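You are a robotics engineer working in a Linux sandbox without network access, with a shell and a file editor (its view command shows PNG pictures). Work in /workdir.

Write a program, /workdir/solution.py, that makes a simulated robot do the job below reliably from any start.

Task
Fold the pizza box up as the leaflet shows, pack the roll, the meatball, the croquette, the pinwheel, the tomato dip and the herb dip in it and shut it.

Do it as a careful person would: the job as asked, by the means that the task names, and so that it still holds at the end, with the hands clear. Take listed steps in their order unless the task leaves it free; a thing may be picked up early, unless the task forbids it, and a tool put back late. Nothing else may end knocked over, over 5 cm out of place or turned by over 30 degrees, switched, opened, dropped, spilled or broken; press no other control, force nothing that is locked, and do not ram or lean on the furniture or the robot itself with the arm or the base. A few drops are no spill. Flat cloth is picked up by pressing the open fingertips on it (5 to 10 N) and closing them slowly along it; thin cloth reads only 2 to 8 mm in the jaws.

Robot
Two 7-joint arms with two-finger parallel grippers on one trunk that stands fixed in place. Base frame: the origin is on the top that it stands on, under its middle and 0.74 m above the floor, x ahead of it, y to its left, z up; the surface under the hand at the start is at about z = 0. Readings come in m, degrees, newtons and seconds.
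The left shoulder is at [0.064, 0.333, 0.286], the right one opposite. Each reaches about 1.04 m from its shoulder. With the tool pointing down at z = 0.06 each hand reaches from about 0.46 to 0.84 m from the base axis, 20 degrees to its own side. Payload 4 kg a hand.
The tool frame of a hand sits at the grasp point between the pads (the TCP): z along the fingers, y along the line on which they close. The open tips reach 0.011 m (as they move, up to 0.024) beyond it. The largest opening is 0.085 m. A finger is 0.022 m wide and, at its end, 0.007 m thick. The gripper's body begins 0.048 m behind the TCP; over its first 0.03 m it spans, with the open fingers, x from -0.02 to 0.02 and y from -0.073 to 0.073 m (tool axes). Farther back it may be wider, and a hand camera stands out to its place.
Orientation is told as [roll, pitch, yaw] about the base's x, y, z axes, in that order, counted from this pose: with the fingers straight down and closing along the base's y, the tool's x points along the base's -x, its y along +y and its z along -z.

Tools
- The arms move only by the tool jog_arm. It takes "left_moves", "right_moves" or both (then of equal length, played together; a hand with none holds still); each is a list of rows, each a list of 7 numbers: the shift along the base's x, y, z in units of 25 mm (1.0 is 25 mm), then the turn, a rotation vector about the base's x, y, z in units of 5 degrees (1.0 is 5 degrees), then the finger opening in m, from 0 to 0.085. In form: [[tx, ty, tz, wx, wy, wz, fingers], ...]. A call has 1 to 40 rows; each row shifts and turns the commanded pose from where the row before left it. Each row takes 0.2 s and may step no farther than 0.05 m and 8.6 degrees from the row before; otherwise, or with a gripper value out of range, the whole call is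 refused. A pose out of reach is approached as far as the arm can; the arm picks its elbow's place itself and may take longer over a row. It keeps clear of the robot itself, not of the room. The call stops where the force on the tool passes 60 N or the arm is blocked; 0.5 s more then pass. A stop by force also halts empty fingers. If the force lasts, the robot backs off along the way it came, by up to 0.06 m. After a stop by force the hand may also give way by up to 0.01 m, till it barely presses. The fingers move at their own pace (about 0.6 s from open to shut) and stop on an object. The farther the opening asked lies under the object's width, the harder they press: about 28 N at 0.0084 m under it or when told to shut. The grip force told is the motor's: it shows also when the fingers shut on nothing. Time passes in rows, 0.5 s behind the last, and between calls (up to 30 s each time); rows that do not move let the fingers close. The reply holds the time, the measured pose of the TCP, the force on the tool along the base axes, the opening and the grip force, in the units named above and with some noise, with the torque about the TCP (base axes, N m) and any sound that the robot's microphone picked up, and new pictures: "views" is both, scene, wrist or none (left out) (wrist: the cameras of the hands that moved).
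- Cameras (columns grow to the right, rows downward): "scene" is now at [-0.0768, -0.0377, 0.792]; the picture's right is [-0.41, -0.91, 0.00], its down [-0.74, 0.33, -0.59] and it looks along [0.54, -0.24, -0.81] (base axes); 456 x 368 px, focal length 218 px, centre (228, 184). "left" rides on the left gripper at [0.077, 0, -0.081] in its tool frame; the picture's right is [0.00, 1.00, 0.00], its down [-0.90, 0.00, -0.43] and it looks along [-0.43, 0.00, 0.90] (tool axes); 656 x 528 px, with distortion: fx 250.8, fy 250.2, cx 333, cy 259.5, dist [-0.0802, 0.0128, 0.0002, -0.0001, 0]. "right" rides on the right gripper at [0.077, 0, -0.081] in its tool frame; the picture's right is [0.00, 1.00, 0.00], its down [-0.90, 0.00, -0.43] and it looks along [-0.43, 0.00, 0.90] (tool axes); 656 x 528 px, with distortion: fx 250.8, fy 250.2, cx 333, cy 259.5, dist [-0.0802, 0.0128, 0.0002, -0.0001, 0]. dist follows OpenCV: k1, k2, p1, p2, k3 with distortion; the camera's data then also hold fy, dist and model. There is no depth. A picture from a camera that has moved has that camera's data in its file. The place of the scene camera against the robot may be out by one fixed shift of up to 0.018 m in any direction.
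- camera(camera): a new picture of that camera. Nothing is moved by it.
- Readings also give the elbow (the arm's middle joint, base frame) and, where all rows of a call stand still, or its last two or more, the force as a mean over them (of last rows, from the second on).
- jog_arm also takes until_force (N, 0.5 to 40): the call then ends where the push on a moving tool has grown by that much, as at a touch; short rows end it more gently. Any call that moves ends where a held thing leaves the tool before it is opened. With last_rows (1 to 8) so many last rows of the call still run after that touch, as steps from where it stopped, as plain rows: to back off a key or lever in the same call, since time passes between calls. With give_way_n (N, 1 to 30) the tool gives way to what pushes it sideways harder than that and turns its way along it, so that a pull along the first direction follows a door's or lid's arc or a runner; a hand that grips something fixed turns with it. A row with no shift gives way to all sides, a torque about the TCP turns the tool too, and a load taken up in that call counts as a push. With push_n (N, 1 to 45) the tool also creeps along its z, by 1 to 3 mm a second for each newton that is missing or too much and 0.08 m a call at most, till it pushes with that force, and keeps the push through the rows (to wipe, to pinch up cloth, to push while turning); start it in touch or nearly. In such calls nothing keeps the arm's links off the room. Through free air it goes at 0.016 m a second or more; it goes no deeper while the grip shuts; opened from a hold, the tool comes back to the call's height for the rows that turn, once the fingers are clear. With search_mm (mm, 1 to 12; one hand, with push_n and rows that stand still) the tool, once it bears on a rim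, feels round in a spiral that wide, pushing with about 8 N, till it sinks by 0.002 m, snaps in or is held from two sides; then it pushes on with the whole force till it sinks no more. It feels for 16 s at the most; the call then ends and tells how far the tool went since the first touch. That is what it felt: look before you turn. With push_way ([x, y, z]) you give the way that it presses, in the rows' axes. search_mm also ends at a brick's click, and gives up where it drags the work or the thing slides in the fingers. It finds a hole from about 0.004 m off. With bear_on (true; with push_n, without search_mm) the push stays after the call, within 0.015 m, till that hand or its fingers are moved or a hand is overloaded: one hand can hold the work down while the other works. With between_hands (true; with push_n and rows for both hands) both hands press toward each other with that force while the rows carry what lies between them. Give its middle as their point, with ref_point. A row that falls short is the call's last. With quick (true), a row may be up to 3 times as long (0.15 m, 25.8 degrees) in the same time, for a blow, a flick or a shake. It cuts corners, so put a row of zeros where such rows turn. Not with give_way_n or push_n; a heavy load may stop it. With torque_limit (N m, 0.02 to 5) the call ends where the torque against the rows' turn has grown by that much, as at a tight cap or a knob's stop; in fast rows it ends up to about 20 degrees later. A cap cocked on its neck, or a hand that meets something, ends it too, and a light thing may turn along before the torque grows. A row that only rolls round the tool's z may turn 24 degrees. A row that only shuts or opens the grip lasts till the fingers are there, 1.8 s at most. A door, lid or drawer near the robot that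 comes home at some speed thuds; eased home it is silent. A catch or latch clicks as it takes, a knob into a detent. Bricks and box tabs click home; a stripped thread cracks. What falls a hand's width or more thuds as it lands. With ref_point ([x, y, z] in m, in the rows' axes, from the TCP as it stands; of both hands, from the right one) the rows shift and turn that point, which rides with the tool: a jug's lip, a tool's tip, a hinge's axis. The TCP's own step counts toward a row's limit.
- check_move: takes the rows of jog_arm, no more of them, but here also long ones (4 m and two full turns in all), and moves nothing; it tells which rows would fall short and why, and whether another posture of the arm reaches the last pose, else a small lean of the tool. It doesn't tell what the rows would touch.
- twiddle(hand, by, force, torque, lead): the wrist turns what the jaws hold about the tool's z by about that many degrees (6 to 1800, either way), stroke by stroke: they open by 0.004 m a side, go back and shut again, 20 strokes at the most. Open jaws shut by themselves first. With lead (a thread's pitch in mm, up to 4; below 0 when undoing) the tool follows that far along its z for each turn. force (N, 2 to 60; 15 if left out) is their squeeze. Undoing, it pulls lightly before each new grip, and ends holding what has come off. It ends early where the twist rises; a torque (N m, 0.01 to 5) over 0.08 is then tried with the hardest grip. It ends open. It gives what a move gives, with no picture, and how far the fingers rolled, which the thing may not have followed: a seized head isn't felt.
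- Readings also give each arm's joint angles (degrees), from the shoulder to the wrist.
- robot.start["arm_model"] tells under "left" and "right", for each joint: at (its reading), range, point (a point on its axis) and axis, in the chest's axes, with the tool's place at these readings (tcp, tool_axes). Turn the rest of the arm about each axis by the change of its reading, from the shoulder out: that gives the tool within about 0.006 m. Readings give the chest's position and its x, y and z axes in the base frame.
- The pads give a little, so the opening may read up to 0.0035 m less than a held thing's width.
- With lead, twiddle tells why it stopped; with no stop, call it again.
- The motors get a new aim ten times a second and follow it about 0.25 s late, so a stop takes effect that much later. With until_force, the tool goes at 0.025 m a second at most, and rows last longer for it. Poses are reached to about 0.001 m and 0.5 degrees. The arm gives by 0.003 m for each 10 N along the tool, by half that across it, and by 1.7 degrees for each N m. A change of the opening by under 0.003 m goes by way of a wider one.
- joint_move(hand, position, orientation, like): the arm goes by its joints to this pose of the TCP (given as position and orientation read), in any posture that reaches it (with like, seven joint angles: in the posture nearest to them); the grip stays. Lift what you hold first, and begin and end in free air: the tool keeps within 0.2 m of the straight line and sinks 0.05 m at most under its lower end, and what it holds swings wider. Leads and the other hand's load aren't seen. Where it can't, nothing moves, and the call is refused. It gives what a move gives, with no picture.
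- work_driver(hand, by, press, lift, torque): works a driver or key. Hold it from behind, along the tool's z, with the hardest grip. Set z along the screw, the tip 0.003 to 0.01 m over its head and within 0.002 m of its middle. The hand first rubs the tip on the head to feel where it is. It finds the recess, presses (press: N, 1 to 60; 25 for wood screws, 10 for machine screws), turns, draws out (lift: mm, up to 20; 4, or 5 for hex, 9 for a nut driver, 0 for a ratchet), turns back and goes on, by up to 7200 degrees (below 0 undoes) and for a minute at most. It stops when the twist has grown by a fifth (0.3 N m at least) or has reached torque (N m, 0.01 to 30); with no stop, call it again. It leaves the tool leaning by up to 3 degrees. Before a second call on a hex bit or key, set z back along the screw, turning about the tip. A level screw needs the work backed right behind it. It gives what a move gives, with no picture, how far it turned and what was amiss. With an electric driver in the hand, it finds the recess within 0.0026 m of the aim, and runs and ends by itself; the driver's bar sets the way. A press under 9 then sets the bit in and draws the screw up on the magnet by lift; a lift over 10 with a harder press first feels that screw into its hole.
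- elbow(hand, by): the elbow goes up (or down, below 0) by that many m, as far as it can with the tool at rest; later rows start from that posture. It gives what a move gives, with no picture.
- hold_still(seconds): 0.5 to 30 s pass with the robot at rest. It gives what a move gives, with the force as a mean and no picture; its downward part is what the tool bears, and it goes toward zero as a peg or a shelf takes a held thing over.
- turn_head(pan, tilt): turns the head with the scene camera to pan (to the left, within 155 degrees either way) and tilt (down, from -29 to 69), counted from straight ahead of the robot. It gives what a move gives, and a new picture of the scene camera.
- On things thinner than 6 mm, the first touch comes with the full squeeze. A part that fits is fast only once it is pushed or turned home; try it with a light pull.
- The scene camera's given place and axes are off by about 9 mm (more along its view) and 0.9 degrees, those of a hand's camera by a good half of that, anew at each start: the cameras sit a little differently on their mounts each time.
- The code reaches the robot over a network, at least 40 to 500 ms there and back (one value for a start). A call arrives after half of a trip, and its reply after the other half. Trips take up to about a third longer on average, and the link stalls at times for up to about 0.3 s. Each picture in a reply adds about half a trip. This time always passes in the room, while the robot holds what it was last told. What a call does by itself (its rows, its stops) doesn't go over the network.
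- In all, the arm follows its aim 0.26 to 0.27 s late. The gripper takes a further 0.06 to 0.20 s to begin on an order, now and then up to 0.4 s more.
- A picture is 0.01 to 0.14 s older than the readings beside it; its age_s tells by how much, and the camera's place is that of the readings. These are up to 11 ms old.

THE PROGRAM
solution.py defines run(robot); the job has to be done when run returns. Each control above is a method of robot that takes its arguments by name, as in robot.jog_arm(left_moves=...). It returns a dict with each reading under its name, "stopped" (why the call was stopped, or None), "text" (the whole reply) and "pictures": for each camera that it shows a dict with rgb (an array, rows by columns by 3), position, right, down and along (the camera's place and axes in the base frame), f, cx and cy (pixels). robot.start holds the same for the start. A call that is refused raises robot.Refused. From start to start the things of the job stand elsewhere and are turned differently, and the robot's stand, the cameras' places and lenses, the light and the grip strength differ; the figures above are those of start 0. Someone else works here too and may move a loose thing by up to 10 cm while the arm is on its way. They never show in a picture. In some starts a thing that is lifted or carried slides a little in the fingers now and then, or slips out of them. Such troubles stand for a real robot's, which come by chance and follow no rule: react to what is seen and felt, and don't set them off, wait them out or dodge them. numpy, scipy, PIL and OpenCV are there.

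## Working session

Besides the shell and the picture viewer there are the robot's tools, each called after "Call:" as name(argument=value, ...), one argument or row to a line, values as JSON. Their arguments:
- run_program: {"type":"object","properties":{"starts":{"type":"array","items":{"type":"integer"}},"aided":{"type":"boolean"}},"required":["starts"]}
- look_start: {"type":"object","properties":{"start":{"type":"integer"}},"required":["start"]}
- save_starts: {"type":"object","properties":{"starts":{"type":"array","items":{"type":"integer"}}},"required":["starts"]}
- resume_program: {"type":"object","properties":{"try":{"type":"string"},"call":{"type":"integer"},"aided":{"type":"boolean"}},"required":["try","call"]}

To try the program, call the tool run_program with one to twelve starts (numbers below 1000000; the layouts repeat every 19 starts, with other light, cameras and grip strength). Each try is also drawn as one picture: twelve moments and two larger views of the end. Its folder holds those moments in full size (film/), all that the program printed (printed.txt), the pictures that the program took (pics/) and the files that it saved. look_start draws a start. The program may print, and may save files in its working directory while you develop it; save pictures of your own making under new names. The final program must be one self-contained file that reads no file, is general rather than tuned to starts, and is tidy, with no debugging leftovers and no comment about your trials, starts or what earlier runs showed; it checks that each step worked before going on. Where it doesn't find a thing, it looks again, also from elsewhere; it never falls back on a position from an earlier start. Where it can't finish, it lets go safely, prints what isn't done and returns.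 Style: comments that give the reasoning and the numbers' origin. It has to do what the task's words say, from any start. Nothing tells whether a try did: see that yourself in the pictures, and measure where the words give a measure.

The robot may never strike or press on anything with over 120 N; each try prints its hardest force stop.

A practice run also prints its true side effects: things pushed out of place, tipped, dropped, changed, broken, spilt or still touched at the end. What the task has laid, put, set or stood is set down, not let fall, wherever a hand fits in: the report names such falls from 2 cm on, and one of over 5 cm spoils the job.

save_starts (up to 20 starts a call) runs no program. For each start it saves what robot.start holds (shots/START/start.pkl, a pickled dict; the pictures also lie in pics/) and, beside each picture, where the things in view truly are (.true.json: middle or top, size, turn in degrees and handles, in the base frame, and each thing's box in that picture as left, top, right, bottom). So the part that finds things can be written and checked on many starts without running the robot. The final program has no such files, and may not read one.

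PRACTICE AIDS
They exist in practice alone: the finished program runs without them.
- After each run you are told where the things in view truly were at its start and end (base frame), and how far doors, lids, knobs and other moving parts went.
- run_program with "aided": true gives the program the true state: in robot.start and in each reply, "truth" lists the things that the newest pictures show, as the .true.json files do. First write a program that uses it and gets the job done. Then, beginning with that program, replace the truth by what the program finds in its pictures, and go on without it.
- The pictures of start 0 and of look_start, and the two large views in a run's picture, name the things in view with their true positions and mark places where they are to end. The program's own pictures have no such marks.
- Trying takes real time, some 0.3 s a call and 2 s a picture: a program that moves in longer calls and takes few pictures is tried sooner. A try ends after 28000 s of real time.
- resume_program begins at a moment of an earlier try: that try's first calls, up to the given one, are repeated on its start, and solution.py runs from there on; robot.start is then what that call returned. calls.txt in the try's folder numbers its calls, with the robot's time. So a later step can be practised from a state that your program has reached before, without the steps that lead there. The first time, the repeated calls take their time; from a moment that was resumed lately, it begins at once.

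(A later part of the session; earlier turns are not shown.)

View /workdir/pics/t.png

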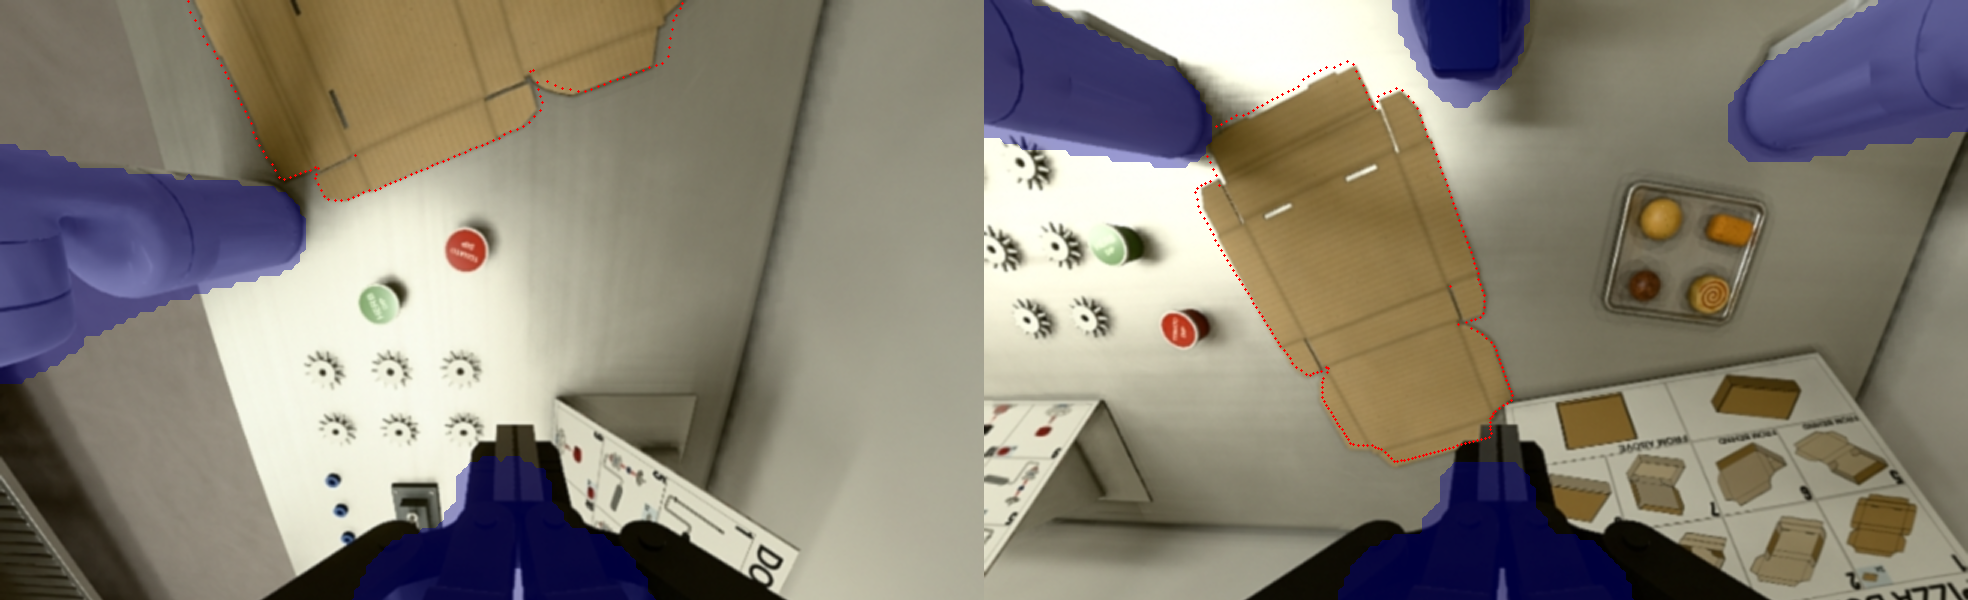

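```bash
cd /workdir && ls && wc -l src/* && cat src/a_geometry.py src/b_arms.py
```

```text
__pycache__
data
dev
g.py
geo.py
k0.py
last.py
maps.py
mk.sh
off.py
old
pics
runs
shots
solution.py
src
start0
t1.py
t2.py
t3.py
t4.py
t5.py
t6.py
t7.py
tab.py
vo.py
  133 src/a_geometry.py
  236 src/b_arms.py
   96 src/c_box.py
  263 src/d_sight.py
  728 total
"""Fold a pizza box from its flat blank, pack six things in it and shut it.

Lengths are in mm, angles in degrees and forces in N throughout.
"""
import itertools
import re
from collections import namedtuple

import cv2
import numpy as np
from scipy import ndimage, sparse
from scipy.linalg import block_diag
from scipy.sparse.csgraph import dijkstra
from scipy.spatial.transform import Rotation


class Failed(Exception):
    """A step did not work."""


# ---------------------------------------------------------------- geometry

HANDS = ("left", "right")
OTHER = {"left": "right", "right": "left"}
OPEN = 85.0
X, Y, Z = np.eye(3)

# tip: the point midway between the fingertips' ends; R: the tool's axes; w: the opening.
# The fields may also be arrays that hold many poses.
Pose = namedtuple("Pose", "tip R w")


def vec(*values):
    return np.array(values, float)


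def sind(angle):
    return np.sin(np.radians(angle))


def cosd(angle):
    return np.cos(np.radians(angle))


def dot(a, b):
    return np.einsum("...i,...i", a, b)


def norm(v):
    return np.sqrt(dot(v, v))


def unit(v):
    return v / np.maximum(norm(v), 1e-9)[..., None]


def wrap(angle):
    return (angle + 180) % 360 - 180


def azimuth(v):
    return np.degrees(np.arctan2(v[1], v[0]))


def turn(axis, angle=1.0):
    return Rotation.from_rotvec(np.multiply.outer(angle, axis), degrees=True).as_matrix()


def turn_between(first, second):
    return Rotation.from_matrix(second @ first.T).as_rotvec(degrees=True)


def down(camera, lean=0.0, toward=0.0):
    """Fingers down, the camera on the side `camera`, the wrist leaning to the side `toward`."""
    return turn(vec(-sind(toward), cosd(toward), 0), lean) @ turn(Z, camera) @ np.diag([1.0, -1.0, -1.0])


def tip_reach(w):
    """Fingertips beyond the TCP: 11 open, 24 shut, on the arc of a 57.5 mm link."""
    return np.sqrt(57.5 ** 2 - (w / 2 - 5.5) ** 2) - 33.0


def tcp_of(pose):
    return pose.tip - pose.R[..., 2] * np.asarray(tip_reach(pose.w))[..., None]


def with_opening(pose, w):
    """The same TCP with another opening."""
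    return Pose(tcp_of(pose) + pose.R[:, 2] * tip_reach(w), pose.R, w)


def shifted(pose, by):
    return pose._replace(tip=pose.tip + by)


def raised(pose, z):
    """The pose lifted straight up until the fingertips are at least that high."""
    return shifted(pose, Z * np.maximum(z - pose.tip[..., 2:], 0))


def blend(a, b, t):
    return Pose(a.tip + (b.tip - a.tip) * t, turn(turn_between(a.R, b.R), t) @ a.R, a.w + (b.w - a.w) * t)


def stack(poses):
    return poses if isinstance(poses, Pose) else Pose(*(np.array(field, float) for field in zip(*poses)))


def disc(radius):
    return cv2.getStructuringElement(cv2.MORPH_ELLIPSE, (2 * int(radius) + 1,) * 2)


class Frame:
    """A frame turned about the vertical."""

    def __init__(self, origin=(0, 0), yaw=0.0):
        self.origin = vec(*origin, 0)[:3]
        self.yaw = wrap(yaw)
        self.R = turn(Z, yaw)

    def point(self, local):
        return np.asarray(local, float) @ self.R.T + self.origin

    def local(self, point):
        return (np.asarray(point, float) - self.origin) @ self.R

    def pose(self, tip, R, w=0.0):
        return Pose(self.point(tip), self.R @ R, w)

    def child(self, origin, yaw=0.0):
        return Frame(self.point(vec(*origin, 0)[:3]), self.yaw + yaw)


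# ---------------------------------------------------------------- the arms

# From robot.start["arm_model"] with all joints at zero: a ball shoulder, an elbow and a ball wrist.
UPPER_ARM, FOREARM, WRIST_TO_TCP = 420.8, 314.3, 309.5
SIDE = {"left": 1, "right": -1}
SHOULDER = {hand: vec(60, 330 * SIDE[hand], 285.8) for hand in HANDS}
JOINT_LIMITS = vec(170, 121, 170, 144, 165, 115, 163)

# Balls that cover a hand, as seen by the other hand's camera:
# x, y, the share of the opening that adds to y, z from the TCP when shut, radius.
FINGER_BALLS = np.array([(0, 4, .5, 13, 11), (0, 5, .5, -6, 13), (0, 16, .5, -26, 17),
                         (0, 34, .27, -45, 17), (0, 48, .1, -64, 16)])
HAND_BALLS = np.vstack([FINGER_BALLS, FINGER_BALLS * vec(1, -1, -1, 1, 1),
                        [(0, 0, 0, -68, 30), (0, 0, 0, -100, 41), (77, 0, 0, -92, 30), (55, 0, 0, -125, 25)],
                        [(0, 0, 0, z, 46) for z in (-140, -182, -225, -267, -WRIST_TO_TCP)]])
FOREARM_SHARES = np.linspace(0, 6 / 7, 7)[:, None]
UPPER_ARM_SHARES = np.linspace(.4, .88, 5)[:, None]
RADII = np.r_[HAND_BALLS[:, 4], [48] * len(FOREARM_SHARES), [52] * len(UPPER_ARM_SHARES)]

# Balls (x, y, z, radius) that cover the arms' feet, the head's post with its foot, and the head.
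BODY = np.array([(60, 330 * s, z, r) for s in (1, -1)
                 for z, r in ((0, 50), (45, 50), (90, 50), (135, 50), (180, 50), (230, 55), (286, 66))]
                + [(0, 0, 0, 57), (0, 0, 45, 57), (0, 0, 85, 50), (58, 0, 103, 30), (-100, 0, 790, 100)]
                + [(-5 - .14 * h, 0, 100 + h, 30) for h in range(0, 640, 40)], float)


def link_balls(hand, elbow, pose):
    """The middles of the balls that cover an arm; their radii are RADII."""
    x, y, share, z, _ = HAND_BALLS.T
    w = np.asarray(pose.w)[..., None]
    pulled_back = (tip_reach(0) - tip_reach(w)) * np.abs(2 * share)
    local = np.stack(np.broadcast_arrays(x, y + share * w, z - pulled_back), -1)
    on_hand = tcp_of(pose)[..., None, :] + local @ np.swapaxes(pose.R, -1, -2)
    elbow, wrist = elbow[..., None, :], on_hand[..., -1:, :]
    return np.concatenate([on_hand, elbow + FOREARM_SHARES * (wrist - elbow),
                           SHOULDER[hand] + UPPER_ARM_SHARES * (elbow - SHOULDER[hand])], -2)


def postures(hand, poses):
    """Joint angles, covering balls and spare reach for each pose, with the elbow straight up."""
    poses = stack(poses)
    shoulder, side, tool = SHOULDER[hand], SIDE[hand], poses.R[..., 2]
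    wrist = tcp_of(poses) - WRIST_TO_TCP * tool
    span, line = norm(wrist - shoulder), unit(wrist - shoulder)
    along = (UPPER_ARM ** 2 - FOREARM ** 2 + span ** 2) / (2 * span)
    off = np.sqrt(np.maximum(UPPER_ARM ** 2 - along ** 2, 1))
    elbow = shoulder + along[..., None] * line + off[..., None] * unit(Z - line * line[..., 2:])
    upper, fore = unit(elbow - shoulder), unit(wrist - elbow)
    hinge, wrist_hinge = unit(np.cross(Z, line)), unit(np.cross(fore, tool))

    def angle(a, b, axis):
        return np.degrees(np.arctan2(dot(np.cross(a, b), axis), dot(a, b)))

    joints = np.stack([-side * angle(Y, hinge, Z), angle(Z, upper, hinge), 0 * span, angle(upper, fore, hinge),
                       side * angle(hinge, wrist_hinge, fore), angle(fore, tool, wrist_hinge),
                       side * angle(wrist_hinge, -poses.R[..., 1], tool)], -1)
    return joints, link_balls(hand, elbow, poses), UPPER_ARM + FOREARM - span


def arm_at(hand, joints, w):
    """Forward kinematics: the elbow's place and the hand's pose."""
    q = joints * vec(-SIDE[hand], 1, SIDE[hand], 1, SIDE[hand], 1, SIDE[hand]) + vec(0, 0, 0, 0, 0, 0, 180)
    upper = Rotation.from_euler("ZY", q[..., :2], degrees=True).as_matrix()
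    fore = upper @ Rotation.from_euler("ZY", q[..., 2:4], degrees=True).as_matrix()
    tool = fore @ Rotation.from_euler("ZYZ", q[..., 4:], degrees=True).as_matrix()
    elbow = SHOULDER[hand] + UPPER_ARM * upper[..., 2]
    tip = elbow + FOREARM * fore[..., 2] + (WRIST_TO_TCP + tip_reach(w)) * tool[..., 2]
    return elbow, Pose(tip, tool, w + 0 * tip[..., 0])


def gaps(balls, obstacles):
    """For each posture's balls, the smallest gap to the obstacle balls (x, y, z, radius)."""
    centres = obstacles[:, :3]
    squares = dot(balls, balls)[..., None] + dot(centres, centres) - 2 * balls @ centres.T
    return ((np.sqrt(np.maximum(squares, 0)) - obstacles[:, 3]).min(-1) - RADII).min(-1)


def as_obstacle(balls):
    return np.c_[balls.reshape(-1, 3), np.resize(RADII, balls.size // 3)]


def swept(hand, poses):
    """The room that an arm takes up in these poses, as obstacle balls."""
    return as_obstacle(postures(hand, poses)[1])


class Arms:
    """Moves the two arms and keeps track of the poses that they were told."""

    def __init__(self, robot, room):
        self.robot = robot
        self.room = room
        self.reply = robot.start
        self.told = {hand: self.measured(hand) for hand in HANDS}
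        self.clicks = 0

    def measured(self, hand):
        R = Rotation.from_euler("xyz", self.reply[hand + "_orientation"], degrees=True).as_matrix() @ down(180)
        w = self.reply[hand + "_width"] * 1000
        return Pose(np.array(self.reply[hand + "_position"]) * 1000 + R[:, 2] * tip_reach(w), R, w)

    def joints(self, hand):
        return np.array(self.reply[hand + "_joint angles"])

    def force(self, hand):
        return np.array(self.reply[hand + "_contact_force"])

    def elbow(self, hand):
        return np.array(self.reply[hand + "_elbow"]) * 1000

    def balls(self, hand):
        return as_obstacle(link_balls(hand, self.elbow(hand), self.measured(hand)))

    def ease(self, hand, poses, avoid=None, bent=12):
        """For each pose the smallest margin, mm or about as many degrees, to any limit or obstacle."""
        joints, balls, spare = postures(hand, poses)
        margins = [((JOINT_LIMITS - np.abs(joints)) * vec(1, 1, 1, 4, 1, 2, 1)).min(-1),
                   (self.room.clearance(balls) - RADII).min(-1),
                   # A nearly straight wrist or elbow makes the joints race.
                   2 * (joints[..., 5] - bent), spare - 12]
        return np.min(margins + ([] if avoid is None else [gaps(balls, avoid)]), 0)

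    def send(self, paths, **options):
        """One call with a pose for each row. Returns why it stopped, if it did."""
        for hand, path in paths.items():
            options[hand + "_moves"] = [
                np.r_[(tcp_of(pose) - tcp_of(last)) / 25, turn_between(last.R, pose.R) / 5,
                      np.clip(pose.w, 0, OPEN) / 1000].tolist() for last, pose in zip([self.told[hand]] + path, path)]
        self.reply = self.robot.jog_arm(**options)
        self.told.update({hand: path[-1] for hand, path in paths.items()})
        self.clicks += sum(heard.count("click") for heard in re.findall("heard:.*", self.reply["text"]))
        short = "out of reach" in self.reply["text"]
        # Rows count from the commanded pose, which a stop sets back to where the hands are.
        for hand in HANDS if self.reply["stopped"] else paths if short else ():
            self.told[hand] = with_opening(self.measured(hand), self.told[hand].w)
        return self.reply["stopped"] or ("a pose was out of reach" if short else None)

    def play(self, paths):
        """Go through equally long paths of one pose a row."""
        while any(paths.values()):
            aims = dict(self.told)
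            stopped = self.send({hand: path[:40] for hand, path in paths.items()})
            if not stopped:
                paths = {hand: path[40:] for hand, path in paths.items()}
            elif "left the tool" in stopped:
                # Card that both fingers touch counts as held, so leaving it ends the call. Go on from there,
                # and let a hand that was pressing take up its push again.
                done = int(re.search(r"row (\d+)", stopped + " row 40").group(1))
                rest = {hand: paths[hand][min(done, len(paths[hand]) - 1):] if hand in paths else [aims[hand]]
                        for hand in HANDS}
                count = max(map(len, rest.values()))
                paths = {hand: [blend(self.told[hand], path[0], t)._replace(w=path[0].w) for t in (.25, .5, .75)]
                         + path + path[-1:] * (count - len(path) + 1) for hand, path in rest.items()}
            else:
                raise Failed("a move was stopped: %s" % stopped)

    def move(self, hand, *poses, pace=25.0, rest=0):
        """Straight lines that start and end gently, at up to `pace` mm a row."""
        path, last = [], self.told[hand]
        for pose in poses:
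            length, angle = norm(pose.tip - last.tip), norm(turn_between(last.R, pose.R))
            count = int(max(1.5 * length / pace, angle / 5, np.sqrt(length / 1.5), np.sqrt(angle))) + 1
            path += [blend(last, pose, t * t * (3 - 2 * t)) for t in np.arange(1, count + 1) / count]
            last = pose
        self.play({hand: path + path[-1:] * rest})

    def trace(self, hand, poses, pace=5.0, rest=2):
        """Through the poses at an even pace, for work in contact. Rows at rest give a mean force."""
        self.trace_both({hand: poses}, pace, rest)

    def trace_both(self, routes, pace=5.0, rest=2):
        paths = {hand: [self.told[hand]] for hand in routes}
        for poses in zip(*routes.values()):
            legs = [(path[-1], pose) for path, pose in zip(paths.values(), poses)]
            count = int(max(max(norm(b.tip - a.tip) / pace, norm(turn_between(a.R, b.R)) / 4) for a, b in legs)) + 1
            for path, (a, b) in zip(paths.values(), legs):
                path += [blend(a, b, t) for t in np.arange(1, count + 1) / count]
        self.play({hand: path[1:] + path[-1:] * rest for hand, path in paths.items()})

    def grip(self, hand, w):
        """Set the opening with the TCP at rest; returns the opening reached."""
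        self.play({hand: [with_opening(self.told[hand], w)] * 3})
        return self.measured(hand).w

    def swing(self, hand, pose):
        """A move by the joints, which ends with the elbow straight up."""
        orientation = Rotation.from_matrix(pose.R @ down(180).T).as_euler("xyz", degrees=True)
        try:
            self.reply = self.robot.joint_move(hand=hand, position=(tcp_of(pose) / 1000).tolist(),
                                               orientation=orientation.tolist(),
                                               like=postures(hand, pose)[0].tolist())
        except self.robot.Refused:
            self.trace(hand, [Pose(*fields) for fields in zip(*self.way(hand, [self.told[hand], pose]))], pace=25)
            return
        self.told[hand] = pose
        if self.reply["stopped"]:
            self.told[hand] = with_opening(self.measured(hand), pose.w)
            raise Failed("a move was stopped: %s" % self.reply["stopped"])

    @staticmethod
    def way(hand, stops):
        """The poses along joint moves through these stops."""
        joints = postures(hand, stops)[0]
        legs = [np.linspace(a, b, int(np.max(np.abs(b - a) / vec(2, 2, 2, 3, 5, 4, 10))) + 3)[1:]
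                for a, b in zip(joints, joints[1:])]
        return arm_at(hand, np.vstack(legs), stops[0].w)[1]

    def travel(self, hand, goal, floor, avoid=()):
        """Go through free air to the goal with the fingertips over `floor`, clear of the other arm."""
        start = self.told[hand]
        goal = goal._replace(w=start.w)
        if norm(goal.tip - start.tip) + norm(turn_between(start.R, goal.R)) < 1:
            return
        avoid = np.vstack([self.balls(OTHER[hand]), *avoid])
        wanted = min(12, self.ease(hand, [start, goal], avoid).min() - 3)
        random = np.random.default_rng(0)
        best_margin, best = -np.inf, None
        for attempt in range(600):
            # First the direct way, then ever wider detours from both of its ends.
            spread = min(15 + 3 * attempt, 150)
            detours = [shifted(pose, random.normal(0, spread, 3) * vec(1, 1, 0) * random.uniform()
                               + Z * random.uniform(0, 2 * spread)) for pose in (start, goal)] if attempt else []
            if detours and self.ease(hand, detours, avoid).min() < wanted:
                continue
            way = self.way(hand, [start] + detours + [goal])
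            margin = min(self.ease(hand, way, avoid, -90).min(), way.tip[:, 2].min() - floor + 20)
            if margin > best_margin:
                best_margin, best = margin, detours + [goal]
            if margin >= wanted:
                break
        if best_margin < min(wanted, 0):
            raise Failed("no free way for the %s arm" % hand)
        for pose in best:
            self.swing(hand, pose)
```

```bash
cd /workdir && cat src/c_box.py src/d_sight.py
```

```text
# ---------------------------------------------------------------- the box

CARD = 3.0
Panel = namedtuple("Panel", "parent hinge outward outline")


def symmetric(*half):
    return list(half) + [(-u, v) for u, v in half[::-1]]


# The flat blank, measured in pictures from above. From the middle of its floor u runs to the right and v toward
# the lid. Each panel has a point on its crease and the direction in which it lies from there.
PANELS = {
    "floor": Panel(None, (0, 0), 0, symmetric((96.5, -78.2), (96.5, 74.7))),
    "front wall": Panel("floor", (0, -78.2), -90, symmetric((98.5, -118.3), (98.5, -78.2))),
    "wall top": Panel("front wall", (0, -118.3), -90, symmetric((93.5, -125), (93.5, -118.3))),
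    "inner wall": Panel("wall top", (0, -125), -90,
                        symmetric((36, -163), (37, -166), (69, -166), (70, -163), (90.5, -163), (93.5, -125))),
    "back wall": Panel("floor", (0, 74.7), 90, symmetric((96, 74.7), (96, 114.8))),
    "lid": Panel("back wall", (0, 114.8), 90, symmetric((92, 114.8), (92, 257.6))),
    "flap": Panel("lid", (0, 257.6), 90, symmetric((86, 257.6), (76, 289.5))),
}
for _name, _s in SIDE.items():
    for _part, _parent, _hinge, _outward, _outline in (
            ("side", "floor", (96.5, 0), 90 + 90 * _s, [(96.5, -75), (136, -75), (136, 71.5), (96.5, 71.5)]),
            ("front ear", _name + " side", (117, -75), -90,
             [(100, -126), (125, -126), (134, -107), (134, -75), (100, -75)]),
            ("back ear", _name + " side", (117, 71.5), 90,
             [(100, 71.5), (134, 71.5), (134, 98), (124, 118), (100, 118)]),
            ("wing", "lid", (92, 198), 90 + 90 * _s,
             [(92, 120.5), (103, 125), (113, 137), (124.5, 157), (124.5, 239), (92, 251.5)])):
        PANELS[_name + " " + _part] = Panel(_parent, (-_s * _hinge[0], _hinge[1]), _outward,
                                            [(-_s * u, v) for u, v in _outline][::-_s])
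CREASES = list(PANELS)[1:]


def cut_pattern():
    """The blank as a picture of panel numbers, 2 px a mm, and points along all rims with their outward normals."""
    pattern, rim = np.full((1200, 1200), -1, np.int8), []
    for index, panel in enumerate(PANELS.values()):
        corners = np.array(panel.outline, float)
        cv2.fillPoly(pattern, [np.round(corners * 2 + 600).astype(np.int32)], index)
        for a, b in zip(corners, np.roll(corners, -1, 0)):
            count, way = int(norm(b - a) / 6), unit(b - a)
            rim += [(index, *(a + (b - a) * (k + .5) / count), CARD / 2, way[1], -way[0], 0) for k in range(count)]
    rim = np.array(rim)
    return pattern, rim[:, 0].astype(int), rim[:, 1:4], rim[:, 4:]


PATTERN, RIM_PANEL, RIM, RIM_NORMAL = cut_pattern()


def hangs_on(name, crease):
    return name is not None and (name == crease or hangs_on(PANELS[name].parent, crease))


MOVED_BY = np.array([[hangs_on(name, crease) for crease in CREASES] for name in PANELS])


class Box(Frame):
    """Where the box stands and how far each crease is folded."""

    def __init__(self, origin=(0, 0), yaw=0.0, folds=None):
        super().__init__(origin, yaw)
        self.folds = {**dict.fromkeys(CREASES, 0.0), **(folds or {})}

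    def folded(self, folds):
        return Box(self.origin, self.yaw, {**self.folds, **folds})

    def crease(self, name, along=0.0):
        """A frame on a crease of the flat blank: x points out over the panel, y runs along the crease."""
        return self.child(PANELS[name].hinge, PANELS[name].outward).child((0, along))

    def placements(self):
        """For each panel the turn and shift that take it from the flat blank to where it is."""
        placed = {None: (self.R, self.origin)}
        for name, panel in PANELS.items():
            R, shift = placed[panel.parent]
            hinge = vec(*panel.hinge, CARD / 2)
            fold = turn(vec(sind(panel.outward), -cosd(panel.outward), 0), self.folds.get(name, 0.0))
            placed[name] = (R @ fold, shift + R @ (hinge - fold @ hinge))
        return [np.array(part) for part in zip(*(placed[name] for name in PANELS))]

    def outlines(self):
        return [np.array([(u, v, CARD / 2) for u, v in panel.outline]) @ R.T + shift
                for panel, R, shift in zip(PANELS.values(), *self.placements())]

    def balls(self):
        """Balls that cover the card that stands higher than the walls."""
        R, shift = self.placements()
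        rows, columns = np.nonzero(PATTERN[12::32, 8::32] >= 0)
        index = PATTERN[12::32, 8::32][rows, columns]
        points = dot(R[index], np.c_[columns * 16 - 296, rows * 16 - 294, 0 * rows][:, None]) + shift[index]
        return np.c_[points, np.full(len(points), 8)][points[:, 2] > 48]


# ---------------------------------------------------------------- seeing the box

RIGID = dict.fromkeys(CREASES, .05)
# The near edge of the shut fingertips, (8.5, 0, 24.2) in the tool's axes, in the axes of the hand's camera.
FINGERTIPS = vec(0, 16.6, 124)


def brownness(rgb):
    """About 0 on grey and 0.3 to 0.6 on card, in light and shade alike."""
    return (rgb[..., 0] - rgb[..., 2]) / (rgb[..., 0] + rgb[..., 2] + 12)


def hue(rgb):
    """0 is red, 60 yellow and 120 green; card has about 37."""
    red, green, blue = np.moveaxis(rgb, -1, 0)
    return np.degrees(np.arctan2(np.sqrt(3) * (green - blue), 2 * red - green - blue))


def cardness(rgb):
    return np.clip((brownness(rgb) - .12) / .1, 0, 1) * (np.abs(hue(rgb) - 37) < 18)


class Grid:
    """Square cells on the table; the first index runs along x, the second along y."""

    def __init__(self, low, high, cell):
        self.low, self.cell = vec(*low[:2]), cell
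        self.axes = [np.arange(a, b, cell, dtype=np.float32) for a, b in zip(low[:2], high[:2])]
        self.shape = tuple(map(len, self.axes))

    def points(self, z=0.0):
        return np.stack(np.broadcast_arrays(self.axes[0][:, None], self.axes[1], np.float32(z)), -1)

    def index(self, points):
        return (np.asarray(points)[..., :2] - self.low) / self.cell

    def paint(self, polygons):
        mask = np.zeros(self.shape, np.uint8)
        for polygon in polygons:
            cv2.fillPoly(mask, [np.round(self.index(polygon)[:, ::-1]).astype(np.int32)], 1)
        return mask


class Mount:
    """How far a camera sits from where it is said to be: a shift and a turn in its own axes, with their covariance."""

    def __init__(self, name):
        self.error = np.zeros(6)
        self.covariance = np.diag(vec(12, 12, 18, .9, .9, .9) if name == "scene" else vec(3.5, 3.5, 9, .5, .5, .5)) ** 2


class View:
    """A picture with its camera."""

    def __init__(self, picture, mount, robot_balls):
        self.mount, self.robot_balls = mount, robot_balls
        self.given_place = np.array(picture["position"]) * 1000
        self.given_axes = np.array([picture[axis] for axis in ("right", "down", "along")], float).T
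        self.focal = vec(picture["f"], picture.get("fy") or picture["f"])
        self.centre = vec(picture["cx"], picture["cy"])
        self.dist = np.zeros(5) if picture.get("dist") is None else np.array(picture["dist"], float)
        self.rgb = cv2.GaussianBlur(np.ascontiguousarray(picture["rgb"], np.uint8), (0, 0), .7)

        # Table, walls and floor are grey, so the palest pixels tell the colour cast.
        coarse = self.rgb[::4, ::4].astype(float)
        lit = coarse[(coarse.min(-1) > 45) & (coarse.max(-1) < 250)]
        pale = lit[lit.min(-1) > .68 * lit.max(-1)]
        self.gain = np.median(pale[:, 1:2] / pale, 0).astype(np.float32) if len(pale) > 200 else np.ones(3, np.float32)
        self.mask_robot()

    def mask_robot(self):
        """Note for every fourth pixel whether the robot itself is out of the way."""
        shape = self.rgb[::4, ::4].shape[:2]
        pixels = np.indices(shape)[::-1].reshape(2, -1).T * 4.0
        flat = cv2.undistortPoints(((pixels - self.centre) / self.focal)[:, None], np.eye(3), self.dist)[:, 0]
        rays = unit(np.c_[flat, np.ones(len(flat))]) @ self.axes.T
        clear = np.ones(len(rays), bool)
        for offset, radius in zip(self.robot_balls[:, :3] - self.place, self.robot_balls[:, 3]):
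            if norm(offset) > radius + 25:
                clear &= rays @ offset < np.sqrt(offset @ offset - radius ** 2)
        self.clear = clear.reshape(shape).astype(np.float32)

    @property
    def place(self):
        return self.given_place + self.given_axes @ self.mount.error[:3]

    @property
    def axes(self):
        return self.given_axes @ turn(self.mount.error[3:])

    def pixels(self, points):
        local = (points - self.place) @ self.axes
        x, y = np.moveaxis(np.clip(local[..., :2] / np.maximum(local[..., 2:], 1e-3), -4, 4), -1, 0)
        k1, k2, p1, p2, k3 = self.dist
        r2 = x * x + y * y
        scale = np.where(r2 < 6, 1 + r2 * (k1 + r2 * (k2 + r2 * k3)), 1)
        return np.stack([x * scale + 2 * p1 * x * y + p2 * (r2 + 2 * x * x),
                         y * scale + 2 * p2 * x * y + p1 * (r2 + 2 * y * y)], -1) * self.focal + self.centre

    def colours(self, pixels):
        """Colours without the cast at an array (rows, columns, 2) of pixels, and which of them are in clear view."""
        pixels = pixels.astype(np.float32)
        rgb = cv2.remap(self.rgb, pixels, None, cv2.INTER_LINEAR) * self.gain
        return rgb, cv2.remap(self.clear, pixels / 4, None, cv2.INTER_LINEAR) > .99

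    def shadow(self, points):
        """Where the lines of sight through these points meet the table."""
        rays = points - self.place
        return self.place + rays * self.place[2] / np.maximum(-rays[..., 2:], 1)


def sight_fingertips(views):
    """Correct a hand camera's mount by where its pictures show the shut fingertips.

    Things far away cannot tell a shift of the camera from a turn, but together with this near mark they can.
    """
    view, mount = views[0], views[0].mount
    column, row = (view.centre + view.focal * FINGERTIPS[:2] / FINGERTIPS[2]).astype(int) - (75, 45)
    # The background changes from view to view, and the dark fingers stay.
    light = np.array([v.rgb[row:row + 105, column:column + 150].mean(-1) for v in views])
    middle = np.nonzero(np.median(light[:, -8:], 0) < .45 * np.median(light[:, :8]))[1].mean()
    fall = np.median(-np.gradient(np.log(light[:, :90, int(middle) - 7:int(middle) + 9].mean(2) + 20), axis=1), 0)
    fall = np.maximum(fall - .6 * fall.max(), 0) * (np.abs(np.arange(len(fall)) - np.argmax(fall)) < 4)
    seen = (vec(column + middle, row + fall @ np.arange(len(fall)) / fall.sum()) - view.centre) / view.focal
    across = np.c_[np.eye(2), -seen]
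    slopes = np.c_[across, np.radians(np.cross(FINGERTIPS, across))]
    gain = mount.covariance @ slopes.T @ np.linalg.inv(slopes @ mount.covariance @ slopes.T + np.eye(2) * .1 ** 2)
    mount.error = mount.error + gain @ (across @ FINGERTIPS - slopes @ mount.error)
    mount.covariance = mount.covariance - gain @ slopes @ mount.covariance


def contour(box, view):
    """The points of the box's rims that show as edges in a view.

    Returns them, the directions across the edges, whether there is no card behind them, and how far each
    moves across its edge with the box's x, y and yaw, with each fold and with the camera's six errors.
    """
    R, shift = box.placements()
    middle = dot(R[RIM_PANEL], RIM[:, None]) + shift[RIM_PANEL]
    outward, face = dot(R[RIM_PANEL], RIM_NORMAL[:, None]), R[RIM_PANEL, :, 2]
    sight = middle - view.place
    # Of a rim's two corners, the one between a face in view and a face turned away is the edge.
    face = face * -np.sign(dot(outward, sight) * dot(face, sight))[:, None]
    points = middle + CARD / 2 * face
    across = unit(np.cross(np.cross(outward, face), sight))
    across *= np.sign(dot(across, outward + face))[:, None]

    def card_behind(beside):
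        """How far behind each point the line of sight just beside it first meets card."""
        rays = points + beside * across - view.place
        eye, way = dot((view.place - shift)[:, None], R.transpose(0, 2, 1))[:, None], rays @ R
        nearest = np.full(len(rays), np.inf)
        for level in (0, CARD):
            share = (level - eye[..., 2]) / (way[..., 2] + 1e-9)
            cells = np.clip((eye + share[..., None] * way) * 2 + 600.5, 0, 1199).astype(int)
            hit = (PATTERN[cells[..., 1], cells[..., 0]] == np.arange(len(R))[:, None]) & (share > 0)
            nearest = np.minimum(nearest, np.where(hit, share - 1, np.inf).min(0) * norm(rays))
        return nearest

    near, far = card_behind(1.5), card_behind(5.0)
    keep = (near > 8) & (far > 0) & (np.isinf(near) == np.isinf(far)) & view.colours(view.pixels(points)[None])[1][0]
    points, across, panel = points[keep], across[keep], RIM_PANEL[keep]
    hinges = dot(R[1:], np.array([(*PANELS[name].hinge, CARD / 2) for name in CREASES])[:, None]) + shift[1:]
    bearings = np.array([PANELS[name].outward for name in CREASES])
    axes = dot(R[1:], np.c_[sind(bearings), -cosd(bearings), 0 * bearings][:, None])
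    slopes = np.c_[across[:, :2], np.radians(np.cross(points - box.origin, across)[:, 2]),
                   np.radians(dot(np.cross(points[:, None] - hinges, across[:, None]), axes)) * MOVED_BY[panel],
                   -across @ view.axes, -np.radians(np.cross(points - view.place, across) @ view.axes)]
    return points, across, np.isinf(far[keep]), slopes


def edge_offsets(view, points, across, outline, doubt):
    """How far across from each point the picture shows an edge, how plain it is (0 to 1) and a pixel's size there."""
    at = view.pixels(points)
    per_mm = view.pixels(points + across) - at
    pixel = 1 / norm(per_mm)
    reach = 2.5 * doubt + 3 * pixel
    shares = np.linspace(-1, 1, 41)
    half = np.maximum(1.2 * pixel, reach / 30)
    (inner, inner_clear), (outer, outer_clear) = [
        view.colours(at[:, None] + (reach[:, None] * shares + side * half[:, None])[..., None] * per_mm[:, None])
        for side in (-1, 1)]
    contrast = norm(inner - outer) / (norm(inner).mean(1, keepdims=True) + 30)
    # On the outline card gives way to grey; where card lies over card only the brightness changes.
    fitting = np.where(outline[:, None], np.clip((brownness(inner) - brownness(outer)) / .12, 0, 1), cardness(outer))
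    strength = contrast * fitting * np.clip(brownness(inner) / .15, 0, 1) * inner_clear * outer_clear
    best = np.argmax(strength * np.exp(-1.5 * shares ** 2), 1)
    rows = np.arange(len(points))
    peak = strength[rows, best]
    weights = np.maximum(strength - .6 * peak[:, None], 0) * (np.abs(shares - shares[best, None]) * reach[:, None]
                                                             < 2 * half[:, None])
    return (weights @ shares) / (weights.sum(1) + 1e-9) * reach, np.clip((peak - .04) / .08, 0, 1), pixel


def fit_box(box, views, doubt, fold_doubts, calibrate=False):
    """Move and fold the model until its edges lie on those in the pictures; with `calibrate`, the cameras too.

    The doubts say how far the place and each fold may be out. Returns the box, the doubts that are left
    and the share of its outline that was met.
    """
    mounts = list(dict.fromkeys(view.mount for view in views)) if calibrate else []
    prior = np.hstack([box.origin[:2], box.yaw, [box.folds[name] for name in CREASES]] + [m.error for m in mounts])
    covariance = block_diag(np.diag(vec(doubt, doubt, doubt / 2.5, *(fold_doubts[name] for name in CREASES))) ** 2,
                            *(mount.covariance for mount in mounts))
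    known, state, count = np.linalg.inv(covariance), prior.copy(), 3 + len(CREASES)
    parts = {mount: slice(count + 6 * k, count + 6 * k + 6) for k, mount in enumerate(mounts)}
    for narrowing in (1, 1, .6, .35, .2, .1, .05, .05):
        measured = []
        for view in views:
            points, across, outline, slopes = contour(box, view)
            if not len(points):
                continue
            rows = np.c_[slopes[:, :count], np.zeros((len(points), 6 * len(mounts)))]
            if calibrate:
                rows[:, parts[view.mount]] = slopes[:, count:]
            wide = np.sqrt(dot(rows @ covariance, rows)) * narrowing
            offsets, plain, pixel = edge_offsets(view, points, across, outline, wide)
            noise = np.hypot(.5, .5 * pixel)
            # Neighbouring points share their errors, so each counts as a fraction of a measurement.
            measured.append((rows, offsets, plain * np.where(outline, .25, .08) / noise ** 2, 1.5 * noise + .5 * wide,
                             outline))
        if not measured:
            return box, dict(fold_doubts, place=2 * doubt), 0.0
        rows, offsets, weights, scales, outline = map(np.concatenate, zip(*measured))
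        step = np.zeros(len(state))
        for _ in range(6):
            trust = weights / (1 + ((offsets - rows @ step) / scales) ** 2) ** 1.5
            information = rows.T @ (rows * trust[:, None]) + known
            step = np.linalg.solve(information, rows.T @ (trust * offsets) + known @ (prior - state))
        state += step
        box = Box(state[:2], state[2], dict(zip(CREASES, state[3:count])))
        for mount, part in parts.items():
            mount.error = state[part].copy()
    covariance = np.linalg.inv(information)
    for mount, part in parts.items():
        mount.covariance = covariance[part, part]
    left = np.sqrt(np.diag(covariance))
    met = (np.abs(offsets - rows @ step) < 2 * scales) & (weights > 0) & outline
    return box, dict(zip(CREASES, left[3:]), place=norm(left[:3] * vec(1, 1, 2))), met.sum() / (outline.sum() + 5)


def search_box(box, views):
    """The box, folded as it is, wherever it stands: its outline is slid and turned over the brown in the pictures."""
    table, patch = Grid((-350, -900), (900, 900), 8), Grid((-400, -400), (401, 401), 8)
    browns, found = [], []
    for view in views:
        rgb, clear = view.colours(view.pixels(table.points()))
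        browns.append(((2 * cardness(rgb) - 1) * clear).astype(np.float32))
    for yaw in range(0, 360, 5):
        score = 0
        outlines = Box(box.origin, yaw, box.folds).outlines()
        for view, brown in zip(views, browns):
            shape = patch.paint([view.shadow(outline) - box.origin for outline in outlines])
            score = score + cv2.filter2D(brown, -1, shape.astype(np.float32), borderType=cv2.BORDER_CONSTANT)
        found.append((score.max(), Box(table.points().reshape(-1, 3)[np.argmax(score)], yaw, box.folds)))
    # The outline is nearly the same end for end, so the edges decide among the best of each quarter turn.
    guesses = []
    for _, guess in sorted(found, key=lambda entry: -entry[0]):
        if all(abs(wrap(guess.yaw - other.yaw)) > 70 for other in guesses):
            guesses.append(guess)
    return max((fit_box(guess, views, 10, RIGID) for guess in guesses), key=lambda fit: fit[2])[0]
```

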